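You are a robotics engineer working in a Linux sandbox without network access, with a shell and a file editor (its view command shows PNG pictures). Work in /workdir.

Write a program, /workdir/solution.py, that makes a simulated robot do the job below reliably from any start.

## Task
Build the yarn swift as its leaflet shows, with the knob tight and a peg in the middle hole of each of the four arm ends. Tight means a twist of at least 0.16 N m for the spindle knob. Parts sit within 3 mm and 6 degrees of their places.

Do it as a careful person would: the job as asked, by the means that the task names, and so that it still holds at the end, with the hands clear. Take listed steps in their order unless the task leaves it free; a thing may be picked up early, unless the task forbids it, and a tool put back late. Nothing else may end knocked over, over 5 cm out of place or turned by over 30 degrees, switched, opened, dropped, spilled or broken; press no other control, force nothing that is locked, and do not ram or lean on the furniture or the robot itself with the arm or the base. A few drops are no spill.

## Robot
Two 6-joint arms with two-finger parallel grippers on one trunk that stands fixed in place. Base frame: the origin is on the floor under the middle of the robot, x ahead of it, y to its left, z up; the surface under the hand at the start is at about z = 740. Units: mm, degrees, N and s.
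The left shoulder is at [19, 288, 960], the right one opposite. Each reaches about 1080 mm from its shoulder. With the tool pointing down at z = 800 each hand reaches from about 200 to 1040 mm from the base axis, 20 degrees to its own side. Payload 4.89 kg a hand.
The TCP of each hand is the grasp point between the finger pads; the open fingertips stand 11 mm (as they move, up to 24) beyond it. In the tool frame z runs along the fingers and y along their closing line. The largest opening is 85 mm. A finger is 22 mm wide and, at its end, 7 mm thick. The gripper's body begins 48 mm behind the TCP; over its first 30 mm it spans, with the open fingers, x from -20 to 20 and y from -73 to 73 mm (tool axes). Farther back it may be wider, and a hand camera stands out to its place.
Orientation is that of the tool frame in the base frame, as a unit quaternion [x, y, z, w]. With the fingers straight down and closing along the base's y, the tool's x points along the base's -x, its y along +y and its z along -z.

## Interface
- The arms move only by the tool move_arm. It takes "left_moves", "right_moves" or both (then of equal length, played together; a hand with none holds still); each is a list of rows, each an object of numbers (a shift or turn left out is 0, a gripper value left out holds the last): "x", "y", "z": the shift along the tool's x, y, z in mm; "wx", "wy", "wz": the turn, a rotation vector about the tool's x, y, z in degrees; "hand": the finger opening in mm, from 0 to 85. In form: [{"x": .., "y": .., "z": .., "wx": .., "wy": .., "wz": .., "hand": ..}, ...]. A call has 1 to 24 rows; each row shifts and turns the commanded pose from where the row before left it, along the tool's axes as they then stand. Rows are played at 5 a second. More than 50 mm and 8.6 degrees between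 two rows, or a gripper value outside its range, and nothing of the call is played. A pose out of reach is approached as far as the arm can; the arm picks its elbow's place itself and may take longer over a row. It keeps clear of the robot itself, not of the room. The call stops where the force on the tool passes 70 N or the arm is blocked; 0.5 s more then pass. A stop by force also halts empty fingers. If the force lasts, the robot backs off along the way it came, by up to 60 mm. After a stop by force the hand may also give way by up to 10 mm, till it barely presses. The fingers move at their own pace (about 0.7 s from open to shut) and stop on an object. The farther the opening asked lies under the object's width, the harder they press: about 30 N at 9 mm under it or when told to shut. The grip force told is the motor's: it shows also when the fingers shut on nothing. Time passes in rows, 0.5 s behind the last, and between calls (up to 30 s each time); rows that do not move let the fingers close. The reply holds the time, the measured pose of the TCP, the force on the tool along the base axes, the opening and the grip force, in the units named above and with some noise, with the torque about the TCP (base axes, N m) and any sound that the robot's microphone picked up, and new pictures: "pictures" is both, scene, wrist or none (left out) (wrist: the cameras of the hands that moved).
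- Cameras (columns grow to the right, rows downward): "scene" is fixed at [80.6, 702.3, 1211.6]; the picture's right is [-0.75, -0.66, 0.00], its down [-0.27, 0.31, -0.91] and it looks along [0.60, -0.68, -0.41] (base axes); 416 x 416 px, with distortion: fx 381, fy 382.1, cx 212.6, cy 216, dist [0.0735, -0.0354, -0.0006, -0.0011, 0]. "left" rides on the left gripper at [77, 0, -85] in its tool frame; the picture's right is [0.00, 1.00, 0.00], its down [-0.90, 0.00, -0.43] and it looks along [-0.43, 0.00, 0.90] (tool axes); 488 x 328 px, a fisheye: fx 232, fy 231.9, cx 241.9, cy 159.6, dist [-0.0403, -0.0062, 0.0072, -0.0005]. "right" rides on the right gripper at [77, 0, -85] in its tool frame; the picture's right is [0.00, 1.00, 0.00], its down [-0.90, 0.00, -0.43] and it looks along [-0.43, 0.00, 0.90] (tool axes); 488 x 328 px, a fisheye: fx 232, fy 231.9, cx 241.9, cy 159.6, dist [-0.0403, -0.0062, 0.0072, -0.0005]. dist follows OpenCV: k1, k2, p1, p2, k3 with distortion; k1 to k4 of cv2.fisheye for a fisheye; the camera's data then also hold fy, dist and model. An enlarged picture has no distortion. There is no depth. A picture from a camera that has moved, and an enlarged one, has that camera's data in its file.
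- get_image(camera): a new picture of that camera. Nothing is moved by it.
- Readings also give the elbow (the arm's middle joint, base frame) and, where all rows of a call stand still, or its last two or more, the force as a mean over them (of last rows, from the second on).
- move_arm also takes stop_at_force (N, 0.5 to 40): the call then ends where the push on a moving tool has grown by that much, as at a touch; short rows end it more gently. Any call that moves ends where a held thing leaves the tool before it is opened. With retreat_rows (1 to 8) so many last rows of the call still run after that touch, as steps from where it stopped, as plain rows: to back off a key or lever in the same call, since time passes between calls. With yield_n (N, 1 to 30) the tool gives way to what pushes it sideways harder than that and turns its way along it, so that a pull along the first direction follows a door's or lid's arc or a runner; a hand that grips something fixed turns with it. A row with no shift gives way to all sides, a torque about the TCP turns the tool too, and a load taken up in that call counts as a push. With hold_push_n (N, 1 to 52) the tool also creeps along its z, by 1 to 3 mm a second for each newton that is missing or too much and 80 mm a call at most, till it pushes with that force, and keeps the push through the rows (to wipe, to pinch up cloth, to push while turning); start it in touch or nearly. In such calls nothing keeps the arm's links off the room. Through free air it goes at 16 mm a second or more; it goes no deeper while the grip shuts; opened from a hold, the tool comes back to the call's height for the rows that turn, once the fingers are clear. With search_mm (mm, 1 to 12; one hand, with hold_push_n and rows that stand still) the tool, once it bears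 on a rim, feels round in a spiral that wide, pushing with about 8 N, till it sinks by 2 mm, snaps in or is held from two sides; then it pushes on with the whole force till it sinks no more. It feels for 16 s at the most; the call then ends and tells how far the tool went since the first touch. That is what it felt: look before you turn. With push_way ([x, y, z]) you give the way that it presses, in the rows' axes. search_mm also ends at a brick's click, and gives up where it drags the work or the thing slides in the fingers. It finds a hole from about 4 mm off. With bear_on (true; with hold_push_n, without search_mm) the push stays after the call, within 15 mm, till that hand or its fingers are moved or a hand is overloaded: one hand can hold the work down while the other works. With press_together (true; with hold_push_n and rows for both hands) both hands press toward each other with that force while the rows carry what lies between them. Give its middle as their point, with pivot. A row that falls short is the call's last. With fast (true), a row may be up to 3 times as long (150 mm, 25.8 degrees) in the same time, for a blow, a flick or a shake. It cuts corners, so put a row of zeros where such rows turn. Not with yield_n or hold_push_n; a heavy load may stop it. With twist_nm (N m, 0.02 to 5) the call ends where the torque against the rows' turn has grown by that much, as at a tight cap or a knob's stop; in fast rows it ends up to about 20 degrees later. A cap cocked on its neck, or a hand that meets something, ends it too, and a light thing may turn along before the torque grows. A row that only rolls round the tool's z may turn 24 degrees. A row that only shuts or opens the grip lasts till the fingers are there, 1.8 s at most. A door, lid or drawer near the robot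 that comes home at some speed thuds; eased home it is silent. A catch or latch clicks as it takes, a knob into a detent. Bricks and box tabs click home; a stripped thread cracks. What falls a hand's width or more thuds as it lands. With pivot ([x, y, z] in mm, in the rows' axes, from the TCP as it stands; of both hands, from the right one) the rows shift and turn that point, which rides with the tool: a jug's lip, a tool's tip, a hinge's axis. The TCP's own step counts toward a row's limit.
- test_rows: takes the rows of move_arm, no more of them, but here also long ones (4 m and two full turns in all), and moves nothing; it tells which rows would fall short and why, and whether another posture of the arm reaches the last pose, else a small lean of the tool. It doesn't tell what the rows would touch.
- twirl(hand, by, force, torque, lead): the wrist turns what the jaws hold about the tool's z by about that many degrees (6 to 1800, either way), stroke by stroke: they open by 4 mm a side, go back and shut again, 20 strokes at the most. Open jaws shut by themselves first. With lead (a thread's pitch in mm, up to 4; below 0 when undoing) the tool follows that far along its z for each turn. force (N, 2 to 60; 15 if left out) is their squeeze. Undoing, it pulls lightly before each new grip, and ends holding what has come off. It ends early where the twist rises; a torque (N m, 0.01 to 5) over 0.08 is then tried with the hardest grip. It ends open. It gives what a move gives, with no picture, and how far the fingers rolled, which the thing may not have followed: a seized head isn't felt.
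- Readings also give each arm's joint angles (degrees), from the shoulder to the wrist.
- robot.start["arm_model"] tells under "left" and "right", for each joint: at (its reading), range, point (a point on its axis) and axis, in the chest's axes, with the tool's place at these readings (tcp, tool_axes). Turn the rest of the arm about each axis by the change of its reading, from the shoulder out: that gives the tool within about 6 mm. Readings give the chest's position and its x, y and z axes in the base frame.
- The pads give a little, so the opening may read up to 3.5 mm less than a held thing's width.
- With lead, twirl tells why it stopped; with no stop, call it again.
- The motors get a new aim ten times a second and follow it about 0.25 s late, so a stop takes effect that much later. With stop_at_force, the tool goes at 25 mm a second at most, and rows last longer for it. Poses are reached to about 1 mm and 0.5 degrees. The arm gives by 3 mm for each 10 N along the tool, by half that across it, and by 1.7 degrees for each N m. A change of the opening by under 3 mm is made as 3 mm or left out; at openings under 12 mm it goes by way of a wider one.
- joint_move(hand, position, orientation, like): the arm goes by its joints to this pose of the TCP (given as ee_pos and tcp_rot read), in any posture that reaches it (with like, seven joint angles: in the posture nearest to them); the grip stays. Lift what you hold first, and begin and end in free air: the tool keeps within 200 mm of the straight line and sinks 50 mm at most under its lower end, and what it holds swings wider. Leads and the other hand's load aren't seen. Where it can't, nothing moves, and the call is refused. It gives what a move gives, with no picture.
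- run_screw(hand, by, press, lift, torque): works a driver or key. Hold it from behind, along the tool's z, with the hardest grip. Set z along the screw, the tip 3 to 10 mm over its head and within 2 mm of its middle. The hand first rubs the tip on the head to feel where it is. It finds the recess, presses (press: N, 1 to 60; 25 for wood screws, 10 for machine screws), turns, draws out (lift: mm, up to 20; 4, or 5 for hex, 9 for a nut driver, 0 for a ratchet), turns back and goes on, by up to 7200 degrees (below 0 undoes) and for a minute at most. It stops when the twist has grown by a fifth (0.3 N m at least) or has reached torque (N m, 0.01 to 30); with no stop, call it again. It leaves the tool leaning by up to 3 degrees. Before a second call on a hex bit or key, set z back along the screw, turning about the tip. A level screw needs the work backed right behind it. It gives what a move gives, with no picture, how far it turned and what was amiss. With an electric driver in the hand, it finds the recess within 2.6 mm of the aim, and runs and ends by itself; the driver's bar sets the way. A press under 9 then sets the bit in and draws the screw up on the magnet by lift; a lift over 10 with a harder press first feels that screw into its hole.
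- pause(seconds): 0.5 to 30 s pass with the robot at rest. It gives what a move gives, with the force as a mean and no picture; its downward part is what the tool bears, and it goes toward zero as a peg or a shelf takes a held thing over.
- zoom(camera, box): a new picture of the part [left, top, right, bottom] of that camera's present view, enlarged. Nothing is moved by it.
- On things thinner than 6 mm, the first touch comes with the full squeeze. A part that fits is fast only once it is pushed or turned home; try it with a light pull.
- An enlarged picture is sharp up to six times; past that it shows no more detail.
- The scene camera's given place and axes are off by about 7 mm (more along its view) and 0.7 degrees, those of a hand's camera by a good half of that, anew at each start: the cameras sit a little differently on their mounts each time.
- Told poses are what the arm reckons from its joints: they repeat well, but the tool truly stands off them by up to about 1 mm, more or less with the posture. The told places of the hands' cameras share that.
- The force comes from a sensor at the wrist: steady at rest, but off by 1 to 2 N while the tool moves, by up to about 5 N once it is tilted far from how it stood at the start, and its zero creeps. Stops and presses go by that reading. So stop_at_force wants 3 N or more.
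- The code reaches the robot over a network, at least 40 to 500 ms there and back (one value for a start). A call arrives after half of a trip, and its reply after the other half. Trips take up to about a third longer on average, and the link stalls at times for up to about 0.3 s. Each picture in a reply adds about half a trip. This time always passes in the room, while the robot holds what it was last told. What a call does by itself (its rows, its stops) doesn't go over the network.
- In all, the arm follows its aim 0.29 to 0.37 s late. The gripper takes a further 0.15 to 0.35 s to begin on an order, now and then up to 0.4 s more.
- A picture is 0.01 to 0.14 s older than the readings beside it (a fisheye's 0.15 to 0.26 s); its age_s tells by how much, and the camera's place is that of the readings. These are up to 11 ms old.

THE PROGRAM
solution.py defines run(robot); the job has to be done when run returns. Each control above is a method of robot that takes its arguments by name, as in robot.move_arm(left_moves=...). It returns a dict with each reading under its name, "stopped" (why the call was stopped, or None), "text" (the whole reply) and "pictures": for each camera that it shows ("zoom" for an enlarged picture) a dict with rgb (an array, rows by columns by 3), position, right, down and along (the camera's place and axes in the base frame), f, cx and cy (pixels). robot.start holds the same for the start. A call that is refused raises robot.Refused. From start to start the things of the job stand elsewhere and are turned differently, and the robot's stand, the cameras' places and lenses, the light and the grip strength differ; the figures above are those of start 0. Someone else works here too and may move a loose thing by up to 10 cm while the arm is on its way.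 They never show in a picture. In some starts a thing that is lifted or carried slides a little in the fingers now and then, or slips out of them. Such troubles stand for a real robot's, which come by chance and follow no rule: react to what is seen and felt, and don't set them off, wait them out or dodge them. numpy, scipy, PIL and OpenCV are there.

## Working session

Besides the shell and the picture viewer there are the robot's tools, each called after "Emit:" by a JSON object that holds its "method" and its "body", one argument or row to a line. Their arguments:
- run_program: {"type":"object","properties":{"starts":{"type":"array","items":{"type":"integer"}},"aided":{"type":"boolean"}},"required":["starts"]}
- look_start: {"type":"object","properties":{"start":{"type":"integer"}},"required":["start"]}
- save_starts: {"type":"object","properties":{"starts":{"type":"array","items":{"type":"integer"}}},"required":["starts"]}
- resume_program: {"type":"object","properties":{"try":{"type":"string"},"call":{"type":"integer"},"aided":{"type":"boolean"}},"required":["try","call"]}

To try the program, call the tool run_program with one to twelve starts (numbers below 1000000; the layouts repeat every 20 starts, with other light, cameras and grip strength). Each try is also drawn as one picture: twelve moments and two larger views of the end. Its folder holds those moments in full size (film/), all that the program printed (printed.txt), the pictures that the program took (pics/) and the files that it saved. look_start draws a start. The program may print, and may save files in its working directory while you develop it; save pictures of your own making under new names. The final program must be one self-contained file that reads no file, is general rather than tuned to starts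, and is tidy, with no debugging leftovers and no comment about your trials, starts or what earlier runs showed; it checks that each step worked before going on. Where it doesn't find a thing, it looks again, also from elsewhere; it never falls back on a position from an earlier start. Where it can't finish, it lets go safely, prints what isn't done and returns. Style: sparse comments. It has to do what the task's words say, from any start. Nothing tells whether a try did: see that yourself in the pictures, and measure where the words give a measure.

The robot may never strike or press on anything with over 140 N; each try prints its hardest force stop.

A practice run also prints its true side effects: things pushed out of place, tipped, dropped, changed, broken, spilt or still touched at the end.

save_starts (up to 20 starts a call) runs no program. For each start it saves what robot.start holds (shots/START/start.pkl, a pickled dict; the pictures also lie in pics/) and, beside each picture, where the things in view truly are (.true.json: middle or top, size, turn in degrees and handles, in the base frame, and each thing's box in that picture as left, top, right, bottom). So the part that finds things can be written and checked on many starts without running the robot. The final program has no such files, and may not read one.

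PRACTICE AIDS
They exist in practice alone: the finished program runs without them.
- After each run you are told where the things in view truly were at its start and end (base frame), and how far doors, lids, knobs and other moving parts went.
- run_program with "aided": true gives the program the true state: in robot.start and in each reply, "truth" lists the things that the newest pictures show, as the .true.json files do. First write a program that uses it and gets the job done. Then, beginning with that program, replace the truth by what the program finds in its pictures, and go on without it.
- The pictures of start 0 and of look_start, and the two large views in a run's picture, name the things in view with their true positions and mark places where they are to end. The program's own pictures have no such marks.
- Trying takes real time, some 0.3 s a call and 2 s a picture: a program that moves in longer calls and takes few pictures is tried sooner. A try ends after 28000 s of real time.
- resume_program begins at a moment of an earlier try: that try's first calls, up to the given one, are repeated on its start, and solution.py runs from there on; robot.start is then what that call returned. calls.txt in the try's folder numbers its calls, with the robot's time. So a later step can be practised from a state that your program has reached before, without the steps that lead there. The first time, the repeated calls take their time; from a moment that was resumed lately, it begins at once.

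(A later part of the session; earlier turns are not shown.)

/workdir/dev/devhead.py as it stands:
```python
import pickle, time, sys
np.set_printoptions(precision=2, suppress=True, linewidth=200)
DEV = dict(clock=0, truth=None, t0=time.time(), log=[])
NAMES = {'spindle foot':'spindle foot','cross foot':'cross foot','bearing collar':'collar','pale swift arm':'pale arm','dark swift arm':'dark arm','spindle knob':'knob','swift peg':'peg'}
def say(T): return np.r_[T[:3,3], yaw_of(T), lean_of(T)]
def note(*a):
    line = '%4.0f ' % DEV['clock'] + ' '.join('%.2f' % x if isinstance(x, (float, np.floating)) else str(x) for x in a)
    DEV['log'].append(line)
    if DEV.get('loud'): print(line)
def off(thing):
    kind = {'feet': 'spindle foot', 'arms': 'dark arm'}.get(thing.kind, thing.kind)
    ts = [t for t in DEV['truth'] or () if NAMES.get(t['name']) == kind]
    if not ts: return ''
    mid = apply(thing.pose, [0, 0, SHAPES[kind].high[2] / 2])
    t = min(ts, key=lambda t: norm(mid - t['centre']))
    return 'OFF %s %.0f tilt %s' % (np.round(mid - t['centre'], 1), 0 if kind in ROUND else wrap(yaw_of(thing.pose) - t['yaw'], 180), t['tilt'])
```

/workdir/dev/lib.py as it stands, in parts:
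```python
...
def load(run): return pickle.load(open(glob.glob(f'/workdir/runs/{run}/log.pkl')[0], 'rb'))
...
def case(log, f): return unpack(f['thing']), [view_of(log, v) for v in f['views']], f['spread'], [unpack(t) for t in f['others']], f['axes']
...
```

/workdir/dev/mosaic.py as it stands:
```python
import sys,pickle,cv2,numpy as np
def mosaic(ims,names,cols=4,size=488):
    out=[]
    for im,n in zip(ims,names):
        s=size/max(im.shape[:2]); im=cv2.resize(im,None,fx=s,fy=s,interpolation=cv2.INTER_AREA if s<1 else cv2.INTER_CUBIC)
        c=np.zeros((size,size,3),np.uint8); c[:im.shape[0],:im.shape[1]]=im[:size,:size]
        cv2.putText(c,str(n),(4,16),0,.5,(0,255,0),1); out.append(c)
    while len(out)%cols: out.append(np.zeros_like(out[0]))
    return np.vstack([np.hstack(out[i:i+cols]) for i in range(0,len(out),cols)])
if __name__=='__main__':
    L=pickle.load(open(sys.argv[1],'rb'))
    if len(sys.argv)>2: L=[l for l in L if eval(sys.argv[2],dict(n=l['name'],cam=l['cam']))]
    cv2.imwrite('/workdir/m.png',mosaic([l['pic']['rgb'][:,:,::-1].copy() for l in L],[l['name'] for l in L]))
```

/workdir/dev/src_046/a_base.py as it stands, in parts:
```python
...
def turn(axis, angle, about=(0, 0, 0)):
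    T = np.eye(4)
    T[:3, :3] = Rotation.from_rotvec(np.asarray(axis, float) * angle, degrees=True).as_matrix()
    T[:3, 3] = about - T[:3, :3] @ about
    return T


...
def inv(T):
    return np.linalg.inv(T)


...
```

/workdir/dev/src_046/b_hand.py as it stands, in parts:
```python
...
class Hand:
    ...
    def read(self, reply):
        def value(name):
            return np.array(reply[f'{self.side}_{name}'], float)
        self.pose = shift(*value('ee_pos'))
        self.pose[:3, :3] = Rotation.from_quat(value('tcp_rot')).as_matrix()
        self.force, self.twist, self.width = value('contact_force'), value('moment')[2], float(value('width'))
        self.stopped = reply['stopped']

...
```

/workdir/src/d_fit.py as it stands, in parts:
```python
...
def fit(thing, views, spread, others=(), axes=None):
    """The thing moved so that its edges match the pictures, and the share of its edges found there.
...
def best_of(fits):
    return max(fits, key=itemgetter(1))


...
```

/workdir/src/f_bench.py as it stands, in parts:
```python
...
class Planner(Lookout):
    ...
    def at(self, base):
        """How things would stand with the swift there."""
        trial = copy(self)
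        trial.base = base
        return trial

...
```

Emit:
{"method": "run_program", "body": {
  "starts": [127,128,121,122],
  "aided": true
}}

```text
start 127: the program ran to its end; ended at 827 s after 552 calls; force stops 0; side effects: none; picture: runs/051_start127/film.png
truly, at the start (base frame, mm): spindle foot middle [867.0, 166.0, 790.0], turned 94.0 degrees; cross foot middle [770.0, 414.0, 760.0], turned 94.0 degrees; bearing collar middle [708.0, 436.0, 766.0], turned -170.0 degrees; pale swift arm middle [615.0, 295.0, 759.0], turned -88.0 degrees; dark swift arm middle [687.0, -88.0, 759.0], turned -88.0 degrees; swift peg middle [783.0, -165.0, 810.0], turned -88.0 degrees; swift peg middle [785.0, -225.0, 810.0], turned -88.0 degrees; swift peg middle [843.0, -164.0, 810.0], turned -88.0 degrees; swift peg middle [845.0, -224.0, 810.0], turned -88.0 degrees; spindle knob middle [768.0, -67.0, 764.0], turned 115.0 degrees; swift board middle [756.0, 109.0, 753.0], turned -88.0 degrees
truly, at the end (base frame, mm): spindle foot middle [727.0, 66.0, 790.0], turned 2.0 degrees; cross foot middle [726.0, 66.0, 760.0], turned 92.0 degrees; bearing collar middle [727.0, 66.0, 784.0], turned 160.0 degrees; pale swift arm middle [727.0, 67.0, 807.0], turned 1.0 degrees; dark swift arm middle [727.0, 66.0, 807.0], turned 91.0 degrees; swift peg middle [723.0, 209.0, 860.0], turned 136.0 degrees; swift peg middle [869.0, 70.0, 859.0], turned 136.0 degrees; swift peg middle [730.0, -76.0, 859.0], turned -43.0 degrees; swift peg middle [584.0, 63.0, 859.0], turned -44.0 degrees; spindle knob middle [727.0, 66.0, 830.0], turned 99.0 degrees
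Mishap: the collar slipped out of the fingers
Mishap: the collar is not where it should be
Mishap: the arms is not where it should be
The swift is built.
clock 827 real 1836

start 128: the program ran to its end; ended at 840 s after 560 calls; force stops 0; side effects: none; picture: runs/051_start128/film.png
truly, at the start (base frame, mm): spindle foot middle [826.0, 63.0, 790.0], turned 122.0 degrees; cross foot middle [822.0, 410.0, 760.0], turned -56.0 degrees; bearing collar middle [686.0, 377.0, 766.0], turned -31.0 degrees; pale swift arm middle [619.0, 295.0, 759.0], turned -89.0 degrees; dark swift arm middle [689.0, -88.0, 759.0], turned -89.0 degrees; swift peg middle [784.0, -166.0, 810.0], turned -89.0 degrees; swift peg middle [786.0, -226.0, 810.0], turned -89.0 degrees; swift peg middle [844.0, -165.0, 810.0], turned -89.0 degrees; swift peg middle [846.0, -225.0, 810.0], turned -89.0 degrees; spindle knob middle [768.0, -91.0, 764.0], turned -89.0 degrees; swift board middle [758.0, 108.0, 753.0], turned -89.0 degrees
truly, at the end (base frame, mm): spindle foot middle [729.0, 67.0, 790.0], turned 97.0 degrees; cross foot middle [729.0, 67.0, 760.0], turned 7.0 degrees; bearing collar middle [729.0, 67.0, 784.0], turned 19.0 degrees; pale swift arm middle [729.0, 68.0, 807.0], turned 97.0 degrees; dark swift arm middle [729.0, 67.0, 807.0], turned -173.0 degrees; swift peg middle [711.0, 209.0, 859.0], turned 142.0 degrees; swift peg middle [871.0, 85.0, 859.0], turned 142.0 degrees; swift peg middle [747.0, -74.0, 859.0], turned -38.0 degrees; swift peg middle [587.0, 50.0, 859.0], turned -39.0 degrees; spindle knob middle [729.0, 67.0, 830.0], turned -97.0 degrees
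Mishap: the arms is not where it should be
Mishap: the feet is not where it should be
Mishap: a peg did not stay in its hole
Mishap: a peg did not stay in its hole
The swift is built.
clock 840 real 1874

start 121: the program ran to its end; ended at 739 s after 477 calls; force stops 0; side effects: none; picture: runs/051_start121/film.png
truly, at the start (base frame, mm): spindle foot middle [887.0, -127.0, 790.0], turned 89.0 degrees; cross foot middle [851.0, 212.0, 760.0], turned -86.0 degrees; bearing collar middle [732.0, 284.0, 766.0], turned -125.0 degrees; pale swift arm middle [625.0, 200.0, 759.0], turned -90.0 degrees; dark swift arm middle [683.0, -185.0, 759.0], turned -90.0 degrees; swift peg middle [777.0, -266.0, 810.0], turned -90.0 degrees; swift peg middle [776.0, -326.0, 810.0], turned -90.0 degrees; swift peg middle [837.0, -266.0, 810.0], turned -90.0 degrees; swift peg middle [836.0, -326.0, 810.0], turned -90.0 degrees; spindle knob middle [748.0, -137.0, 764.0], turned 74.0 degrees; swift board middle [759.0, 9.0, 753.0], turned -90.0 degrees
truly, at the end (base frame, mm): spindle foot middle [727.0, 55.0, 790.0], turned 121.0 degrees; cross foot middle [727.0, 55.0, 760.0], turned -149.0 degrees; bearing collar middle [727.0, 55.0, 784.0], turned -150.0 degrees; pale swift arm middle [727.0, 54.0, 807.0], turned 122.0 degrees; dark swift arm middle [727.0, 54.0, 807.0], turned 32.0 degrees; swift peg middle [849.0, 129.0, 859.0], turned 77.0 degrees; swift peg middle [652.0, 175.0, 859.0], turned 76.0 degrees; swift peg middle [605.0, -20.0, 859.0], turned -73.0 degrees; swift peg middle [802.0, -67.0, 859.0], turned 167.0 degrees; spindle knob middle [727.0, 55.0, 830.0], turned 81.0 degrees
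The swift is built.
clock 739 real 1764

start 122: the program ran to its end; ended at 742 s after 465 calls; force stops 0; side effects: none; picture: runs/051_start122/film.png
truly, at the start (base frame, mm): spindle foot middle [802.0, -34.0, 790.0], turned 86.0 degrees; cross foot middle [655.0, 480.0, 760.0], turned -118.0 degrees; bearing collar middle [778.0, 371.0, 766.0], turned -100.0 degrees; pale swift arm middle [521.0, 350.0, 759.0], turned -91.0 degrees; dark swift arm middle [577.0, -36.0, 759.0], turned -91.0 degrees; swift peg middle [670.0, -117.0, 810.0], turned -91.0 degrees; swift peg middle [670.0, -177.0, 810.0], turned -91.0 degrees; swift peg middle [730.0, -118.0, 810.0], turned -91.0 degrees; swift peg middle [730.0, -178.0, 810.0], turned -91.0 degrees; spindle knob middle [632.0, 23.0, 764.0], turned -90.0 degrees; swift board middle [654.0, 158.0, 753.0], turned -91.0 degrees; swift leaflet middle [974.0, 304.0, 873.0], turned -91.0 degrees
truly, at the end (base frame, mm): spindle foot middle [618.0, 137.0, 790.0], turned 24.0 degrees; cross foot middle [618.0, 137.0, 760.0], turned 114.0 degrees; bearing collar middle [618.0, 137.0, 784.0], turned -121.0 degrees; pale swift arm middle [618.0, 136.0, 807.0], turned -156.0 degrees; dark swift arm middle [618.0, 137.0, 807.0], turned -66.0 degrees; swift peg middle [487.0, 77.0, 859.0], turned -111.0 degrees; swift peg middle [677.0, 7.0, 859.0], turned -21.0 degrees; swift peg middle [748.0, 195.0, 859.0], turned -21.0 degrees; swift peg middle [559.0, 266.0, 859.0], turned -21.0 degrees; spindle knob middle [618.0, 137.0, 830.0], turned -86.0 degrees
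The swift is built.
clock 742 real 1759
```

```bash
cd /workdir && for s in 127 128 121 122; do echo == $s; grep -h "peg push\|peg level\|peg lifted\|sees peg\|TROUBLE" runs/051_start$s/notes.txt | awk '/peg push 0/{next}1' | cut -c1-120 | tail -n +5; done
```

```text
== 127
 168 TROUBLE the collar slipped out of the fingers
 176 sees peg 0.84
 176 sees peg 0.93
 176 sees peg 0.93
 176 sees peg 0.97
 191 TROUBLE the collar is not where it should be
 200 sees peg 0.79
 200 sees peg 0.89
 200 sees peg 0.91
 200 sees peg 1.00
 582 TROUBLE the arms is not where it should be
 591 sees peg 0.86
 591 sees peg 0.84
 591 sees peg 0.93
 591 sees peg 0.97
 663 peg push 15 13.90 [ -1.76  -1.27 -27.52] [-4.2  0.  12.8] False
 666 peg level [-0.7  0.3  0.5]
 669 sees peg 0.86
 702 peg push 15 14.32 [ -1.62   1.66 -28.7 ] [ 0.3 -1.2 13.1] False
 705 peg level [-0.2  1.3 -0.3]
 708 sees peg 0.97
 775 peg push 15 16.89 [ -3.21  -0.83 -30.69] [-2.9  0.3 11.9] False
 778 peg level [1.6 0.2 0.2]
 781 sees peg 0.86
 815 peg push 15 15.69 [ -2.77   0.98 -33.55] [ 0.7 -1.3 12. ] False
 818 peg level [ 0.3 -0.2  0.3]
 821 sees peg 0.98
== 128
 532 TROUBLE the arms is not where it should be
 541 sees peg 0.72
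 541 sees peg 0.91
 541 sees peg 0.91
 541 sees peg 0.97
 567 TROUBLE the feet is not where it should be
 577 sees peg 0.91
 577 sees peg 0.89
 577 sees peg 0.91
 577 sees peg 0.97
 645 peg push 15 15.97 [ -1.75  -0.85 -30.22] [-3.7 -0.8 12.1] False
 648 peg level [-0.4  0.2  0.4]
 651 sees peg 0.94
 687 peg push 15 14.40 [ -0.77   1.72 -29.56] [ 1.2 -2.5 14. ] False
 690 peg level [ 0.9 -2.8  0.8]
 693 sees peg 0.32
 693 TROUBLE a peg did not stay in its hole
 702 sees peg 0.07
 702 sees peg 0.07
 702 sees peg 0.89
 702 sees peg 0.81
 702 sees peg 0.86
 775 peg push 15 16.50 [ -0.9   -0.68 -30.27] [-3.4 -0.6 13. ] False
 778 peg level [-0.7  0.1 -0.2]
 781 sees peg 0.98
 816 peg push 15 14.47 [ -0.8    0.67 -29.44] [ 0.5 -3.8 15.2] False
 819 peg level [-0.2 -3.5  1.8]
 822 sees peg 0.36
 822 TROUBLE a peg did not stay in its hole
 831 sees peg 0.02
 831 sees peg 0.02
 831 sees peg 0.02
 831 sees peg 0.13
 831 sees peg 0.84
== 121
 566 peg push 15 15.51 [ -1.68  -0.24 -28.76] [-2.5 -1.3 11.3] False
 569 peg level [-0.6 -0.1  0. ]
 572 sees peg 0.92
 607 peg push 15 15.35 [  0.54   2.04 -29.28] [-0.1 -0.8 13.8] False
 610 peg level [ 1.2 -2.9  0.9]
 613 sees peg 0.93
 654 peg push 15 14.06 [ -0.59  -0.99 -28.22] [-1.3  2.8 14.4] False
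 657 peg level [-1.9  2.2  1.6]
 660 sees peg 0.98
 728 peg push 15 16.22 [ -3.52   0.25 -33.53] [-1.7 -0.7 10. ] False
 730 peg level [-0.1  0.7 -0.3]
 734 sees peg 1.00
== 122
 588 peg push 15 15.47 [ -1.19  -1.2  -29.12] [-3.1 -0.9 12.5] False
 591 peg level [-1.4  0.2  0.5]
 594 sees peg 0.68
 629 peg push 15 15.74 [ -0.01   1.11 -29.48] [ 0.8 -2.5 14.1] False
 632 peg level [ 1.2 -3.   1.9]
 635 sees peg 0.91
 679 peg push 15 14.70 [  0.24  -0.52 -28.75] [ 1.7  0.4 14.1] False
 682 peg level [ 2.9  0.8 -0.5]
 685 sees peg 0.88
 729 peg push 15 15.82 [ -1.23  -0.97 -33.86] [-1.2  2.7 13.6] False
 732 peg level [-1.4  3.7  2.6]
 735 sees peg 0.95
```

```bash
cd /workdir && for s in 127 128; do echo == $s; grep -B9 -A7 "TROUBLE" runs/051_start$s/notes.txt | cut -c1-130; done | head -150
```

```text
== 127
 145 felt -1.79 [-1.9 -2.3  2.6]
 146 lower cross foot -1.79 [-0.7 -1.6  1.3] True
 146 dragged [-1.23  2.24]
 150 on spindle cross foot [-0.82  0.33 -0.71 -0.16  0.24] 1.00 OFF [ 0.4  0.7 -0.7] -0 tilt 0
 150 -- pick collar call 96
 157 see collar [ 0.16  0.23  0.   -0.    0.  ] 0.98 OFF [0.4 0.1 0. ] 0 tilt 0
 160 see collar [-0.3  -0.17 -0.   -0.    0.  ] 0.94 OFF [ 0.1 -0.2 -0. ] 0 tilt 0
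 164 gripped collar left 31.70 [0.6 1.3 0.3]
 166 -- stack  call 104
 168 TROUBLE the collar slipped out of the fingers
 168 -- recover  call 105
 176 spot stand right [ 814.87 -194.03  751.      1.72    0.  ] 0.93 
 176 spot feet left [769.09 211.05 751.    32.87   0.  ] 0.80 OFF [ 1.1  0.1 -0. ] -0 tilt 0
 176 spot dark arm right [687.28 -87.9  751.    91.68   0.  ] 0.96 OFF [ 0.3  0.1 -0. ] -0 tilt 0
 176 spot pale arm left [615.38 294.86 751.    91.7    0.  ] 0.99 OFF [ 0.4 -0.1 -0. ] -0 tilt 0
 176 on spindle collar [-0.01 -0.13 41.65 -0.    0.13] 0.20 OFF [  39.  -157.9   59.6] 0 tilt 0
 176 spot collar left [730.46 369.17 751.     1.5    0.  ] 1.00 OFF [0.5 0.2 0. ] 0 tilt 0
 176 spot knob right [767.83 -66.32 751.     1.5    0.  ] 0.94 OFF [-0.2  0.7  0. ] 0 tilt 0
 176 sees peg 0.84
 176 sees peg 0.93
 176 sees peg 0.93
 176 sees peg 0.97
 176 -- pick collar call 122
 188 see collar [-0.4   0.16  0.   -0.    0.  ] 1.00 OFF [0.  0.2 0. ] 0 tilt 0
 191 see collar [-0.22 -0.73  0.   -0.    0.  ] 0.00 OFF [-68.   68.4   0. ] 0 tilt 0
 191 TROUBLE the collar is not where it should be
 191 -- recover  call 128
 200 spot stand right [ 814.85 -194.25  751.      1.71    0.  ] 0.93 
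 200 spot feet left [768.88 210.85 751.    32.85   0.  ] 0.78 OFF [ 0.9 -0.2 -0. ] -0 tilt 0
 200 spot dark arm right [687.28 -88.16 751.    91.69   0.  ] 0.97 OFF [ 0.3 -0.2 -0. ] -0 tilt 0
 200 spot pale arm left [615.18 294.61 751.    91.7    0.  ] 0.98 OFF [ 0.2 -0.4  0. ] -0 tilt 0
 200 on spindle collar [ 0.27 -0.35 -2.79  0.    0.33] 0.31 OFF [-29.6 -89.   15.2] 0 tilt 0
 200 spot collar left [799.15 300.18 751.     2.     0.  ] 0.96 OFF [1.2 0.2 0. ] 0 tilt 0
--
 527 gripped knob left 31.40 [ 1.3  1.4 -0.2]
 549 stroke 0.05 [ 0.   0.  -0.6] 31.40
 557 gripped knob left 31.70 [ 1.3  0.5 -0.2]
 574   twist 0.16 [1.8 0.6 2.4]
 575   twist 0.20 [1.1 2.1 2.6]
 576   twist 0.25 [ 3.5  2.1 -0.3]
 578   twist 0.28 [1.3 1.5 4.1]
 578 stroke 0.28 [1.3 1.5 4.1] 31.70
 582 see arms [ 1.55 -0.85 -0.01 -2.97  0.02] 0.07 OFF [-0.3 -0.8 -0. ] 29 tilt 0
 582 TROUBLE the arms is not where it should be
 582 -- recover  call 407
 591 spot stand right [ 814.58 -194.36  751.      1.71    0.  ] 0.87 
 591 spot arms right [725.24  64.89 798.49  92.2    0.27] 0.81 OFF [ 0.2 -0.1 -0.5] 0 tilt 0
 591 feet [725.8   65.6  751.     1.39   0.  ] 0.51 OFF [0.8 0.6 0. ] 0 tilt 0
 591 sees peg 0.86
 591 sees peg 0.84
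 591 sees peg 0.93
== 128
 504 gripped knob left 31.20 [0.9 0.  0.2]
 520   twist 0.08 [-0.4  3.6  0.9]
 521   twist 0.15 [-0.3  3.7  1.3]
 522   twist 0.17 [-1.4  2.8  1.3]
 524   twist 0.20 [0.9 1.8 5.1]
 526   twist 0.24 [0.9 1.7 4.5]
 528   twist 0.30 [1.2 2.3 6.2]
 528 stroke 0.30 [1.2 2.3 6.2] 31.20
 532 see arms [  4.85  -3.88   0.   -19.98   0.39] 0.18 OFF [6.2 1.2 0. ] 6 tilt 0
 532 TROUBLE the arms is not where it should be
 532 -- recover  call 363
 541 spot stand right [ 814.54 -195.8   751.      1.43    0.  ] 0.78 
 541 spot arms right [726.72  65.96 798.55  21.43   0.05] 0.72 OFF [-1.3 -1.  -0.5] 0 tilt 0
 541 feet [727.13  66.44 751.    21.95   0.  ] 0.64 OFF [-0.9 -0.6 -0. ] 90 tilt 0
 541 sees peg 0.72
 541 sees peg 0.91
 541 sees peg 0.91
--
 541 -- tighten  call 376
 551 see arms [ 1.6   0.74 -0.55 -0.03  0.28] 0.84 OFF [-0.   0.2 -0.6] 0 tilt 0
 551 see feet [-0.07 -0.   -0.08  0.14  0.  ] 0.87 OFF [-0.1  0.3 -0.1] 0 tilt 0
 561 gripped knob left 31.20 [ 0.3 -0.5  0.5]
 564   twist 0.43 [ 1.1 -2.   2.6]
 564 stroke 0.43 [ 1.1 -2.   2.6] 31.20
 564 turning site [-30. -40.   0.] 30.00 725.48
 567 see arms [-0.02 -0.94 -0.8  -8.06  0.3 ] 0.91 OFF [ 0.3  0.5 -0.8] 0 tilt 0
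 567 see feet [ -0.02  -0.04   0.05 -11.38   0.  ] 0.28 OFF [-0.8  0.4  0. ] 1 tilt 0
 567 TROUBLE the feet is not where it should be
 567 -- recover  call 390
 577 spot stand right [ 814.78 -195.78  751.      1.49    0.  ] 0.83 
 577 spot arms right [727.22  65.33 798.68  13.38   0.11] 0.78 OFF [-0.8 -0.7 -0.3] 0 tilt 0
 577 feet [727.1   66.07 751.    10.63   0.  ] 0.53 OFF [-1.9  0.1  0. ] -89 tilt 0
 577 sees peg 0.91
 577 sees peg 0.89
 577 sees peg 0.91
--
 670 load peg [ 0.12  0.53 -0.78  0.    0.13] 0.75 OFF [-0.5 -0.3  0.8] 0 tilt 0
 672 arrive [0.02 0.06 0.14] [ 0.09 -0.29 -0.09]
 678 peg touch [ -0.05   0.41 -16.16] 15.78 [-0.4  0.2  1.5] True
 683 peg push 0 13.84 [0.2 0.5 3.6] True
 687 peg push 15 14.40 [ -0.77   1.72 -29.56] [ 1.2 -2.5 14. ] False
 690   lands [-1.08 -0.24 -7.48]
 690 peg level [ 0.9 -2.8  0.8]
 693   lands [ 0.24  1.02 -2.2 ]
 693 sees peg 0.32
 693 TROUBLE a peg did not stay in its hole
 693 -- recover  call 467
 702 spot stand right [ 814.87 -195.93  751.     91.43    0.  ] 0.87 
 702 spot arms right [727.29  66.35 798.69  11.26   1.3 ] 0.72 OFF [-0.9 -0.7 -0.3] 0 tilt 2
 702 feet [727.35  66.23 751.     7.58   0.  ] 0.64 OFF [-0.6 -0.8  0. ] -89 tilt 0
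 702 sees peg 0.07
 702 sees peg 0.07
 702 sees peg 0.89
--
 799 load peg [0.1  0.37 0.16 0.   0.29] 0.76 OFF [-0.4 -0.3  0.5] 0 tilt 0
 802 arrive [ 0.09  0.16 -0.13] [0.13 0.33 0.  ]
 806 peg touch [  0.55  -0.65 -14.22] 14.34 [-0.5 -0.2  1.7] True
 812 peg push 0 14.00 [ 0.2 -0.4  3.9] True
 816 peg push 15 14.47 [ -0.8    0.67 -29.44] [ 0.5 -3.8 15.2] False
 819   lands [-1.31 -0.14 -7.17]
 819 peg level [-0.2 -3.5  1.8]
 822   lands [ 0.32  0.67 -3.07]
 822 sees peg 0.36
 822 TROUBLE a peg did not stay in its hole
 822 -- recover  call 544
 831 spot stand right [ 814.78 -195.82  751.      1.42    0.  ] 0.87 
 831 spot arms right [727.48  66.34 798.78   7.17   0.12] 0.67 OFF [-1.5 -0.7 -0.2] 0 tilt 0
 831 feet [727.79  66.59 751.     7.62   0.  ] 0.69 OFF [-1.2 -0.4  0. ] -89 tilt 0
 831 sees peg 0.02
 831 sees peg 0.02
 831 sees peg 0.02
```

```bash
cd /workdir && for f in runs/03[2-9]*/notes.txt runs/04*/notes.txt runs/051*/notes.txt; do awk -v f=$(basename $(dirname $f)) '/  twist/{tw=tw" "$3} /stroke/{s=1; st=$3; t=tw; tw=""} s&&/see arms/{a=$0} s&&/(see feet|TROUBLE)/{sub(/.*see arms/,"",a); x=$0; sub(/.*see feet/,"",x); print f, "|"t"|", substr(a,1,80), "||", substr(x,1,45); s=0}' $f; done | sed 's/  */ /g' | cut -c1-190
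```

```text
032_start11 | 0.22 0.28| [-0.06 -0.32 -0.25 -1.42 0.06] 0.92 OFF [ 0.2 -0.3 -0.3] -0 tilt 0 || [ 0.09 0.05 0.2 -1.49 0. ] 0.66 OFF [ 0
032_start14 | 0.11 0.14 0.17 0.09 0.19 0.26| [-0.32 0.51 -0.3 -1.91 0.18] 0.92 OFF [ 0.7 -2.1 -0.3] -0 tilt 0 || [-0.01 0.16 0.01 -1.81 0. ] 0.72 OFF [ 0
032_start16 | 0.13 0.16 0.20 0.24 0.28| [-0.83 0.26 -0.11 -0.32 0.21] 0.90 OFF [-0.8 0.7 -0.1] -0 tilt 0 || [ 0.03 0.15 0.36 -0.11 0. ] 0.64 OFF [-0
032_start17 | 0.30| [ -0.35 0.12 -0.61 -11.06 0.15] 0.88 OFF [-1.4 -0.2 -0.6] -0 tilt 0 || [ 0.08 0.02 -0.27 -10.37 0. ] 0.57 OF
032_start18 | 0.12 0.17 0.21 0.25 0.29| [-0.42 -0.67 -0.63 -2.32 0.17] 0.94 OFF [-0.9 0.5 -0.6] -0 tilt 0 || [-0.04 0.05 -0.14 -2.61 0. ] 0.75 OFF [-1
033_start20 | 0.13 0.16 0.20 0.27| [ 0.23 0.07 -0.3 -2.6 0.59] 0.92 OFF [-0.4 -0.2 -0.3] -0 tilt 0 || [-0.05 -0.12 -0.34 -3.36 0. ] 0.76 OFF [-0
033_start22 | 0.20 0.23 0.25 0.31| [ -0.32 -0.47 -0.14 -12.77 0.2 ] 0.95 OFF [-0.8 0.2 -0.1] 0 tilt 0 || [ 0.15 -0.04 -0.12 -14.11 0. ] 0.74 OF
033_start32 | 0.23 0.20 0.23 0.18 0.21 0.30| [ 0.43 0.51 -0.02 1.89 0.11] 0.83 OFF [-0.7 1. -0. ] 0 tilt 0 || [-0.04 -0.02 -0.06 1.83 0. ] 0.68 OFF [-0
033_start33 | 0.12 0.17 0.19 0.23 0.25 0.30| [-0.03 0.31 -0.25 1. 0.22] 0.88 OFF [-0. 0.5 -0.2] 0 tilt 0 || [ 0.12 0.01 -0.02 0.7 0. ] 0.68 OFF [-0
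033_start34 | 0.10 0.11 0.16 0.21 0.26| [ 0.48 0.24 -0.24 6.12 0.16] 0.86 OFF [ 0.6 -0.7 -0.2] 0 tilt 0 || [ 0.1 0.06 -0.13 6.22 0. ] 0.67 OFF [ 0
033_start35 | 0.18 0.19 0.26| [-0.9 0.35 -0.27 2.03 0.26] 0.85 OFF [-0.3 -0.3 -0.3] -0 tilt 0 || [-0.16 0.01 -0.38 2.28 0. ] 0.31 OFF [-0
033_start36 | 0.14 0.19 0.24 0.29| [-0.61 0.82 -0.42 -0.16 0.37] 0.72 OFF [ 1. 0.7 -0.4] 0 tilt 0 || [ 0.18 0.06 0.29 -0.35 0. ] 0.66 OFF [0.
033_start37 | 0.27| [ 0.38 0.7 -0.03 -10.15 0.2 ] 0.91 OFF [-0.3 -0.4 -0. ] -0 tilt 0 || [ 0.08 -0. -0.09 -11.67 0. ] 0.71 OF
033_start38 | 0.14 0.19 0.09 0.21 0.25 0.29| [ 0.55 0.57 -0.74 -0.36 0.06] 0.95 OFF [ 0.1 0.3 -0.7] 0 tilt 0 || [ 0.01 0.07 -0.08 -0.85 0. ] 0.78 OFF [ 0
033_start39 | 0.17 0.14 0.23 0.27| [ -0.28 -0.13 -0.58 -14.26 0.15] 0.90 OFF [-0.4 0.2 -0.6] 0 tilt 0 || [ -0.04 -0.08 0.07 -12.86 0. ] 0.58 OF
033_start41 | 0.21 0.25 0.28| [-0.44 0.71 -0.46 5.46 0.13] 0.95 OFF [-0.4 -0.4 -0.5] 1 tilt 0 || [-0.02 0.05 -0.1 4.78 0. ] 0.70 OFF [-0
034_start31 | 0.10 0.14 0.20 0.23 0.26| [-1.1 -1.02 -0.42 -2.67 0.88] 0.85 OFF [-1.5 -1.4 -0.4] -0 tilt 0 || [-0.07 -0.01 -0.13 -3.12 0. ] 0.70 OFF [-1
036_start42 | 0.19 0.22 0.25 0.28| [ -0.45 -0.27 -0.19 -12.78 0.27] 0.89 OFF [-0.2 -1.1 -0.2] -0 tilt 0 || [ -0.05 0.03 0.02 -12.78 0. ] 0.60 OF
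036_start43 | 0.12 0.17 0.22 0.27| [ 0.51 0.34 -0.43 -1.58 0.18] 0.92 OFF [-0.5 0.7 -0.4] 0 tilt 0 || [ 0.02 -0.04 -0.05 -1.99 0. ] 0.70 OFF [ 0
036_start44 | 0.11 0.16 0.21 0.22 0.27| [ 0.38 -0.2 0.02 2.26 0.29] 0.94 OFF [ 1.1 -0.8 0. ] 0 tilt 0 || [ 0.01 0.03 -0.03 0.53 0. ] 0.64 OFF [ 1
036_start45 | 0.13 0.20 0.22 0.24 0.29| [-0.25 -0.86 -0.46 -0.2 0.19] 0.96 OFF [-1.4 -0. -0.5] -0 tilt 0 || [ 0.11 0.11 0.25 -0.67 0. ] 0.81 OFF [-1
036_start47 | 0.21 0.24 0.28| [ 2.99 -3.34 0.03 8.98 0.14] 0.04 OFF [-1.7 -3.3 0. ] 38 tilt 0 || 716 TROUBLE the arms is not where it should 
036_start47 | 0.49| [ 0.68 0.84 -0.18 -6.7 0.57] 0.77 OFF [ 1.3 -0.3 -0.2] -0 tilt 0 || [ 0.01 0. 0.03 -9.89 0. ] 0.38 OFF [ 1
036_start48 | 0.09 0.11 0.17 0.22 0.26| [ 0.38 0.06 -0.39 15.87 0.2 ] 0.85 OFF [ 0.4 -0.5 -0.4] -0 tilt 0 || [ 0. 0.17 -0.03 16.81 0. ] 0.84 OFF [ 0
036_start49 | 0.08 0.08 0.08 0.26| [-0.95 -0.45 -0.05 -3.63 0.14] 0.92 OFF [-0.7 -0.7 -0.1] 0 tilt 0 || [-0.14 0.21 -0.38 -5.44 0. ] 0.73 OFF [-0
036_start50 | 0.16 0.20 0.25 0.30| [ 0.38 0.81 -0.04 -4.29 0.11] 0.94 OFF [ 0.2 0.6 -0. ] -0 tilt 0 || [ 0.1 -0. 0.22 -3.92 0. ] 0.58 OFF [0.
036_start51 | 0.19 0.25 0.26| [ -0.15 -1.97 -0.28 -12.6 0.11] 0.95 OFF [-0.3 -0.6 -0.3] 0 tilt 0 || [ -0. 0.08 -0.17 -15.38 0. ] 0.73 OF
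041_start104 | 0.09 0.17 0.21 0.27| [ 0.1 -0.08 0.01 2.2 0.17] 0.90 OFF [-0.2 0.2 0. ] 0 tilt 0 || [ 0.05 -0.02 0.02 0.84 0. ] 0.66 OFF [-0
041_start107 | 0.19 0.24 0.29| [ -0.15 -0.02 -0.64 -11.52 0.39] 0.77 OFF [-0.8 -0.1 -0.6] -0 tilt 0 || [ 0.01 -0.1 -0.27 -11.74 0. ] 0.58 OF
045_start104 | 0.09 0.13 0.20 0.23 0.27| [-0.06 0.27 -0.1 -1.5 0.05] 0.87 OFF [-0.5 -0.6 -0.1] -0 tilt 0 || [ 0.02 0.05 0.01 -1.88 0. ] 0.65 OFF [-0
051_start121 | 0.14 0.19 0.21 0.25 0.28| [-0.48 -0.15 -0.73 -4.13 0.56] 0.82 OFF [-0.3 -1.5 -0.7] 0 tilt 0 || [-0.14 -0.06 -0.25 -4.41 0. ] 0.68 OFF [-0
051_start122 | 0.09 0.12 0.08 0.22 0.26| [-1.46 -0.4 -0.09 -6.95 0.29] 0.89 OFF [-0.4 0.6 -0.1] -0 tilt 0 || [ 0.12 0.11 0.27 -7.01 0. ] 0.44 OFF [-0
051_start127 | 0.16 0.20 0.25 0.28| [ 1.55 -0.85 -0.01 -2.97 0.02] 0.07 OFF [-0.3 -0.8 -0. ] 29 tilt 0 || 582 TROUBLE the arms is not where it should 
051_start127 | 0.23 0.19 0.13 0.28| [ 0.22 -0.06 0.11 -0.07 0.27] 0.87 OFF [0.3 0.4 0.1] 0 tilt 0 || [-0.06 -0.2 0.37 -0.04 0. ] 0.55 OFF [0.
051_start128 | 0.08 0.15 0.17 0.20 0.24 0.30| [ 4.85 -3.88 0. -19.98 0.39] 0.18 OFF [6.2 1.2 0. ] 6 tilt 0 || 532 TROUBLE the arms is not where it should 
051_start128 | 0.43| [-0.02 -0.94 -0.8 -8.06 0.3 ] 0.91 OFF [ 0.3 0.5 -0.8] 0 tilt 0 || [ -0.02 -0.04 0.05 -11.38 0. ] 0.28 OF
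051_start128 | 0.38| [ 0.17 0.11 -0.86 -2.14 0.37] 0.91 OFF [ 0.4 0.7 -0.9] 0 tilt 0 || [-0.05 0.09 -0.03 -3.46 0. ] 0.48 OFF [-0
```

```bash
cd /workdir && cat dev/lib.py; sed -n 1,111p src/d_fit.py
```

```text
import glob, pickle, sys
for f in sorted(glob.glob('/workdir/src/[a-g]_*.py')): exec(compile(open(f).read(), f, 'exec'))
exec(open('/workdir/dev/devhead.py').read())
DEV['loud'] = True
sys.path.insert(0, '/workdir/dev')
from mosaic import mosaic
def load(run): return pickle.load(open(glob.glob(f'/workdir/runs/{run}/log.pkl')[0], 'rb'))
def show(ims, names=None, cols=4, size=488, out='/workdir/m.png'):
    ims = [np.ascontiguousarray(np.clip(i, 0, 255).astype(np.uint8)[:, :, ::-1]) for i in ims]
    cv2.imwrite(out, mosaic(ims, names or ['']*len(ims), cols, size))
def true_pose(truth, n, k=0):
    t = [t for t in truth if t['name'] == n][k]
    return level(*t['centre'], t['yaw'])
def draw(view, things, others=(), up=1):
    im = cv2.resize(view.rgb, None, fx=up, fy=up, interpolation=cv2.INTER_CUBIC) if up != 1 else view.rgb.copy()
    im = 255*(np.clip(im, 0, 255)/255)**.75
    for t in things:
        P = apply(t.pose, t.shape.outline(apply(inv(t.pose), view.eye)))
        ok = ~hidden(view, P[:,2], [t, *others, *view.blinds])
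        for u, v in view.project(P[ok][:, ::2].reshape(-1,3)):
            u, v = int(round((u+.5)*up-.5)), int(round((v+.5)*up-.5))
            if 0 <= v < im.shape[0] and 0 <= u < im.shape[1]: im[v, u] = (0,255,0)
    return im
def true_things(truth):
    return [Thing(NAMES[t['name']], level(*t['centre'][:2], t['foot_top_z'][0], t['yaw'])) for t in truth if t['name'] in NAMES]
def unpack(t): return Thing(t[0], t[1], gripper(t[2]) if t[0] == 'hand' else None)
def view_of(log, v):
    p = dict(log['pics'][v[0]]); p['rgb'] = cv2.imdecode(p['rgb'], 1)
    out = View(p, blinds=[unpack(t) for t in v[2]]); out.pose = v[1]; out.eye = v[1][:3, 3]
    return out
def case(log, f): return unpack(f['thing']), [view_of(log, v) for v in f['views']], f['spread'], [unpack(t) for t in f['others']], f['axes']
def marks(view, thing, others=(), up=1):
    "matched pieces green, unmatched red"
    im = cv2.resize(view.rgb, None, fx=up, fy=up, interpolation=cv2.INTER_CUBIC) if up != 1 else view.rgb.copy()
    im = 255*(np.clip(im, 0, 255)/255)**.75
    P = apply(thing.pose, thing.shape.outline(apply(inv(thing.pose), view.eye))); uv = view.project(P)
    ok = view.shows(uv).all(1) & (norm(uv[:, 4] - uv[:, 0]) > 1); ok[ok] = ~hidden(view, P[ok, 2], [thing, *others, *view.blinds])
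    if not ok.any(): return im
    r, m, p = edge_responses(view, thing, others, np.zeros(6), thing.pose)
    _, good = fine_step(r, m, p, np.zeros(6), np.zeros(6))
    for piece, g in zip(uv[ok], good):
        for u, v in piece:
            u, v = int(round((u+.5)*up-.5)), int(round((v+.5)*up-.5))
            if 0 <= v < im.shape[0] and 0 <= u < im.shape[1]: im[v, u] = (0,255,0) if g else (255,0,0)
    return im
def overlays(specs, cols=4, size=400):
    ims, names = [], []
    for run, kind, clock in specs:
        log = load(run)
        f = [f for f in log['fits'] if f['thing'][0] == kind and abs(f['clock'] - clock) < 0.8][0]
        t, vs, sp, o, ax = case(log, f)
        for v in vs: ims.append(marks(v, t.at(f['out']), o)); names.append('%s %s %d %.2f' % (run[9:], kind, clock, f['share']))
    show(ims, names, cols, size)
def snaps(run): return pickle.load(open(glob.glob(f'/workdir/runs/{run}/snaps.pkl')[0], 'rb'))
def raw_view(log, n, mount):
    p = dict(log['pics'][n]); p['rgb'] = cv2.imdecode(p['rgb'], 1)
    return View(p, mount)
def surveys(run, log=None):
    "pairs of survey views with the job's state before and the truth"
    log, sn = log or load(run), snaps(run)
    ps = log['pics']
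    for a, b in zip(ps[3:], ps[4:]):
        if a.get('model') == b.get('model') == 'fisheye' and abs(a['clock'] - b['clock']) < 2:
            s = ([s for s in sn if s['clock'] <= a['clock']] or sn[:1])[-1]
            tr = ([f for f in log['fits'] if f['clock'] >= a['clock'] - 1 and f['truth']] or [None])[0]
            cal = a['clock'] > 50
            yield a['clock'], [raw_view(log, p['n'], h[0] * cal) for p, h in zip((a, b), s['hands'])], s, tr and tr['truth']


# ---------------------------------------------------------------- fitting a shape to pictures

SCAN = 48


def hidden(view, points, things):
    rays = unit(view.eye - points)[:, None] * np.r_[1.5:20:1.5, 20:260:5][:, None]
    ahead = norm(rays) < norm(view.eye - points)[:, None] - 35
    covered = np.zeros(len(points), bool)
    for thing in things:
        covered |= ((thing.gap(points[:, None] + rays) < -0.15) & ahead).any(1)
    return covered


def in_sight(view, thing, others):
    """The share of a thing that is in the picture and not behind something."""
    return (view.shows(view.project(thing.surface)) & ~hidden(view, thing.surface, [*others, *view.blinds])).mean()


def edge_responses(view, thing, others, spread, axes):
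    """For each visible piece of edge: the contrast across it, and how it moves in the picture with the pose."""
    points = apply(thing.pose, thing.shape.outline(apply(inv(thing.pose), view.eye)))
    uv = view.project(points)
    inside = view.shows(uv).all(1) & (norm(uv[:, 4] - uv[:, 0]) > 1)
    inside[inside] = ~hidden(view, points[inside, 2], [thing, *others, *view.blinds])
    middles, uv = points[inside, 2], uv[inside]
    if not len(uv):
        return np.zeros((0, 2 * SCAN + 1)), np.zeros((0, 6)), np.zeros(0)
    across = unit(np.gradient(uv, axis=1))[..., ::-1] * [1, -1]
    nudged = [view.project(apply(axes @ nudge(0.1 * d) @ inv(axes), middles)) for d in np.eye(6)]
    motion = ((nudged - uv[:, 2]) * across[:, 2]).sum(2).T / 0.1
    step = max(0.25, np.percentile(np.abs(motion) @ spread, 90) / SCAN)
    offsets = np.arange(-SCAN, SCAN + 1) * step
    scan = uv[:, :, None] + across[:, :, None] * offsets[:, None]
    colours = view.sample(scan).mean(1)
    blur = max(0.9 / step, 0.8)
    slope = gaussian_filter1d(colours, blur, axis=1, order=1) - gaussian_filter1d(colours, 4 * blur, axis=1, order=1)
    brightness = gaussian_filter1d(colours.mean(2), 6 * blur, axis=1) + 12
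    scale = view.picture['f'] / norm(middles - view.eye)
    return norm(slope) * blur / brightness, motion / step, step / scale


def rough_step(response, motion, spread):
    """The change of pose, within the spread, that lays most edges on contrast."""
    random = np.random.default_rng(0)
    tries = random.uniform(-1, 1, (6000, 6)) * spread
    for scale in (0.08, 0.04, 0.015, 0.005):
        merit = gaussian_filter1d(response**2 / (response**2 + 0.08**2), 0.6 + 25 * scale, axis=1)
        index = np.clip(np.rint(tries @ motion.T).astype(int) + SCAN, 0, 2 * SCAN)
        score = merit[np.arange(len(merit)), index].mean(1) - 0.004 * ((tries / (spread + 1e-9))**2).sum(1)
        best = tries[np.argsort(-score)[:100]]
        tries = best.repeat(30, 0) + random.normal(0, scale, (3000, 6)) * spread
        tries = np.where(random.random(tries.shape) < 0.08, random.uniform(-1, 1, tries.shape) * spread, tries)
    return best[0]


def fine_step(response, motion, pitch, spread, moved):
    """Least squares on the nearest contrast peaks. Also tells which pieces of edge were found."""
    offsets = np.arange(-SCAN, SCAN + 1)
    peaks = (response >= np.roll(response, 1, 1)) & (response > np.roll(response, -1, 1)) & (np.abs(offsets) < 20)
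    index = np.argmax(peaks * np.sqrt(response) / (1 + (offsets / 8)**2), 1)
    a, b, c = (response[np.arange(len(index)), index + k] for k in (-1, 0, 1))
    found = offsets[index] + np.clip((a - c) / (2 * (a - 2 * b + c) - 1e-12), -1, 1)
    trust = b**2 / (b**2 + 0.04**2)
    change = np.zeros(6)
    for width in (6, 4, 3, 2):
        weighted = motion.T * trust / (1 + ((found - motion @ change) / width)**2)**2 / 9
        stiffness = 4 / (spread + 1e-6)**2
        change = np.linalg.solve(weighted @ motion + np.diag(stiffness), weighted @ found - stiffness * moved)
    close = np.abs(found - motion @ change) < np.maximum(4.5, 0.45 / pitch)
    return change, close & (b > np.maximum(0.018, 2.5 * np.median(response, 1)))


def share_found(matched, motion):
    """The share of the edges that was found. They must not all run the same way."""
    ways = unit(motion[:, :2])
    weakest = eigvalsh(ways[matched].T @ ways[matched], ways.T @ ways + np.eye(2))[0]
    return min(matched.mean(), weakest + 0.1)


def fit(thing, views, spread, others=(), axes=None):
    """The thing moved so that its edges match the pictures, and the share of its edges found there.

    spread: how far it may be off, along and about the axes (its own, unless others are given).
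    """
    spread, moved = np.array(spread, float), np.zeros(6)
    start, axes = thing.pose, thing.axes if axes is None else axes
    for reach in (1, 0.25, 0, 0):
        parts = [edge_responses(view, thing, others, spread * reach, axes @ nudge(moved)) for view in views]
        response, motion, pitch = (np.concatenate(p) for p in zip(*parts))
        if len(response) < 7:
            return thing.at(start), 0.0
        if reach:
            change = rough_step(response, motion, spread * reach)
        else:
            change, matched = fine_step(response, motion, pitch, spread, moved)
        moved += change
        thing = thing.at(axes @ nudge(moved) @ inv(axes) @ start)
    return thing, share_found(matched, motion) if thing.shape.high[0] > 12 else matched.mean()


def best_of(fits):
    return max(fits, key=itemgetter(1))


def recognise(trials, view, spread, others):
    """The best fit of these. One that is mostly out of sight proves little."""
    fits = [fit(trial, [view], spread, others) for trial in trials]
    return best_of((thing, share * min(1, 2.5 * in_sight(view, thing, others))) for thing, share in fits)
```

```bash
cd /workdir && cat > /tmp/t1.py <<'EOF'
exec(open('/workdir/dev/lib.py').read())
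import time
for run, clock in (('051_start127', 582), ('051_start128', 532), ('036_start47', 716), ('051_start121', None), ('036_start48', None), ('036_start51', None)):
    log = load(run)
    fs = [f for f in log['fits'] if f['thing'][0] == 'arms' and f['spread'][5] == 14 and (clock is None or abs(f['clock'] - clock) < 1.5)]
    f = fs[0]
    t, vs, sp, o, ax = case(log, f); DEV['truth'] = f['truth']
    t0 = time.time()
    fits = [fit(t.at(t.pose @ turn(Z, yaw)), vs, (5, 5, 1, 1, 1, 8), o) for yaw in range(-42, 20, 12)]
    found, share = best_of(fits)
    print(run, f['clock'], say(inv(t.pose) @ found.pose), '%.2f' % share, off(found), np.round([s for _, s in fits], 2), '%.1f s' % (time.time() - t0))
EOF
timeout 500 python3 /tmp/t1.py
```

```text
051_start127 581.7 [  0.98   0.43  -0.04 -31.52   0.14] 0.92 OFF [ 0.5  0.4 -0. ] 0 tilt 0 [0.92 0.92 0.52 0.06 0.07 0.14] 0.9 s
051_start128 531.5 [ -0.08  -0.43  -0.65 -25.41   0.21] 0.89 OFF [ 0.4  0.  -0.7] 0 tilt 0 [0.17 0.89 0.88 0.15 0.11 0.1 ] 0.8 s
036_start47 715.8 [  0.98   0.16   0.04 -28.93   0.34] 0.78 OFF [0.1 0.3 0. ] -0 tilt 0 [0.17 0.77 0.78 0.07 0.04 0.07] 0.8 s
051_start121 530.0 [-0.46 -0.15 -0.74 -4.13  0.57] 0.79 OFF [-0.3 -1.5 -0.7] 0 tilt 0 [0.07 0.1  0.35 0.79 0.69 0.16] 0.8 s
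036_start48 667.5 [ 0.37  0.08 -0.39 15.87  0.18] 0.85 OFF [ 0.4 -0.5 -0.4] -0 tilt 0 [0.11 0.13 0.14 0.13 0.84 0.85] 1.0 s
036_start51 735.3 [-1.79  0.04 -0.88  0.11  0.23] 0.91 OFF [-1.2  0.8 -0.9] -0 tilt 0 [0.14 0.11 0.2  0.91 0.91 0.23] 1.0 s
```

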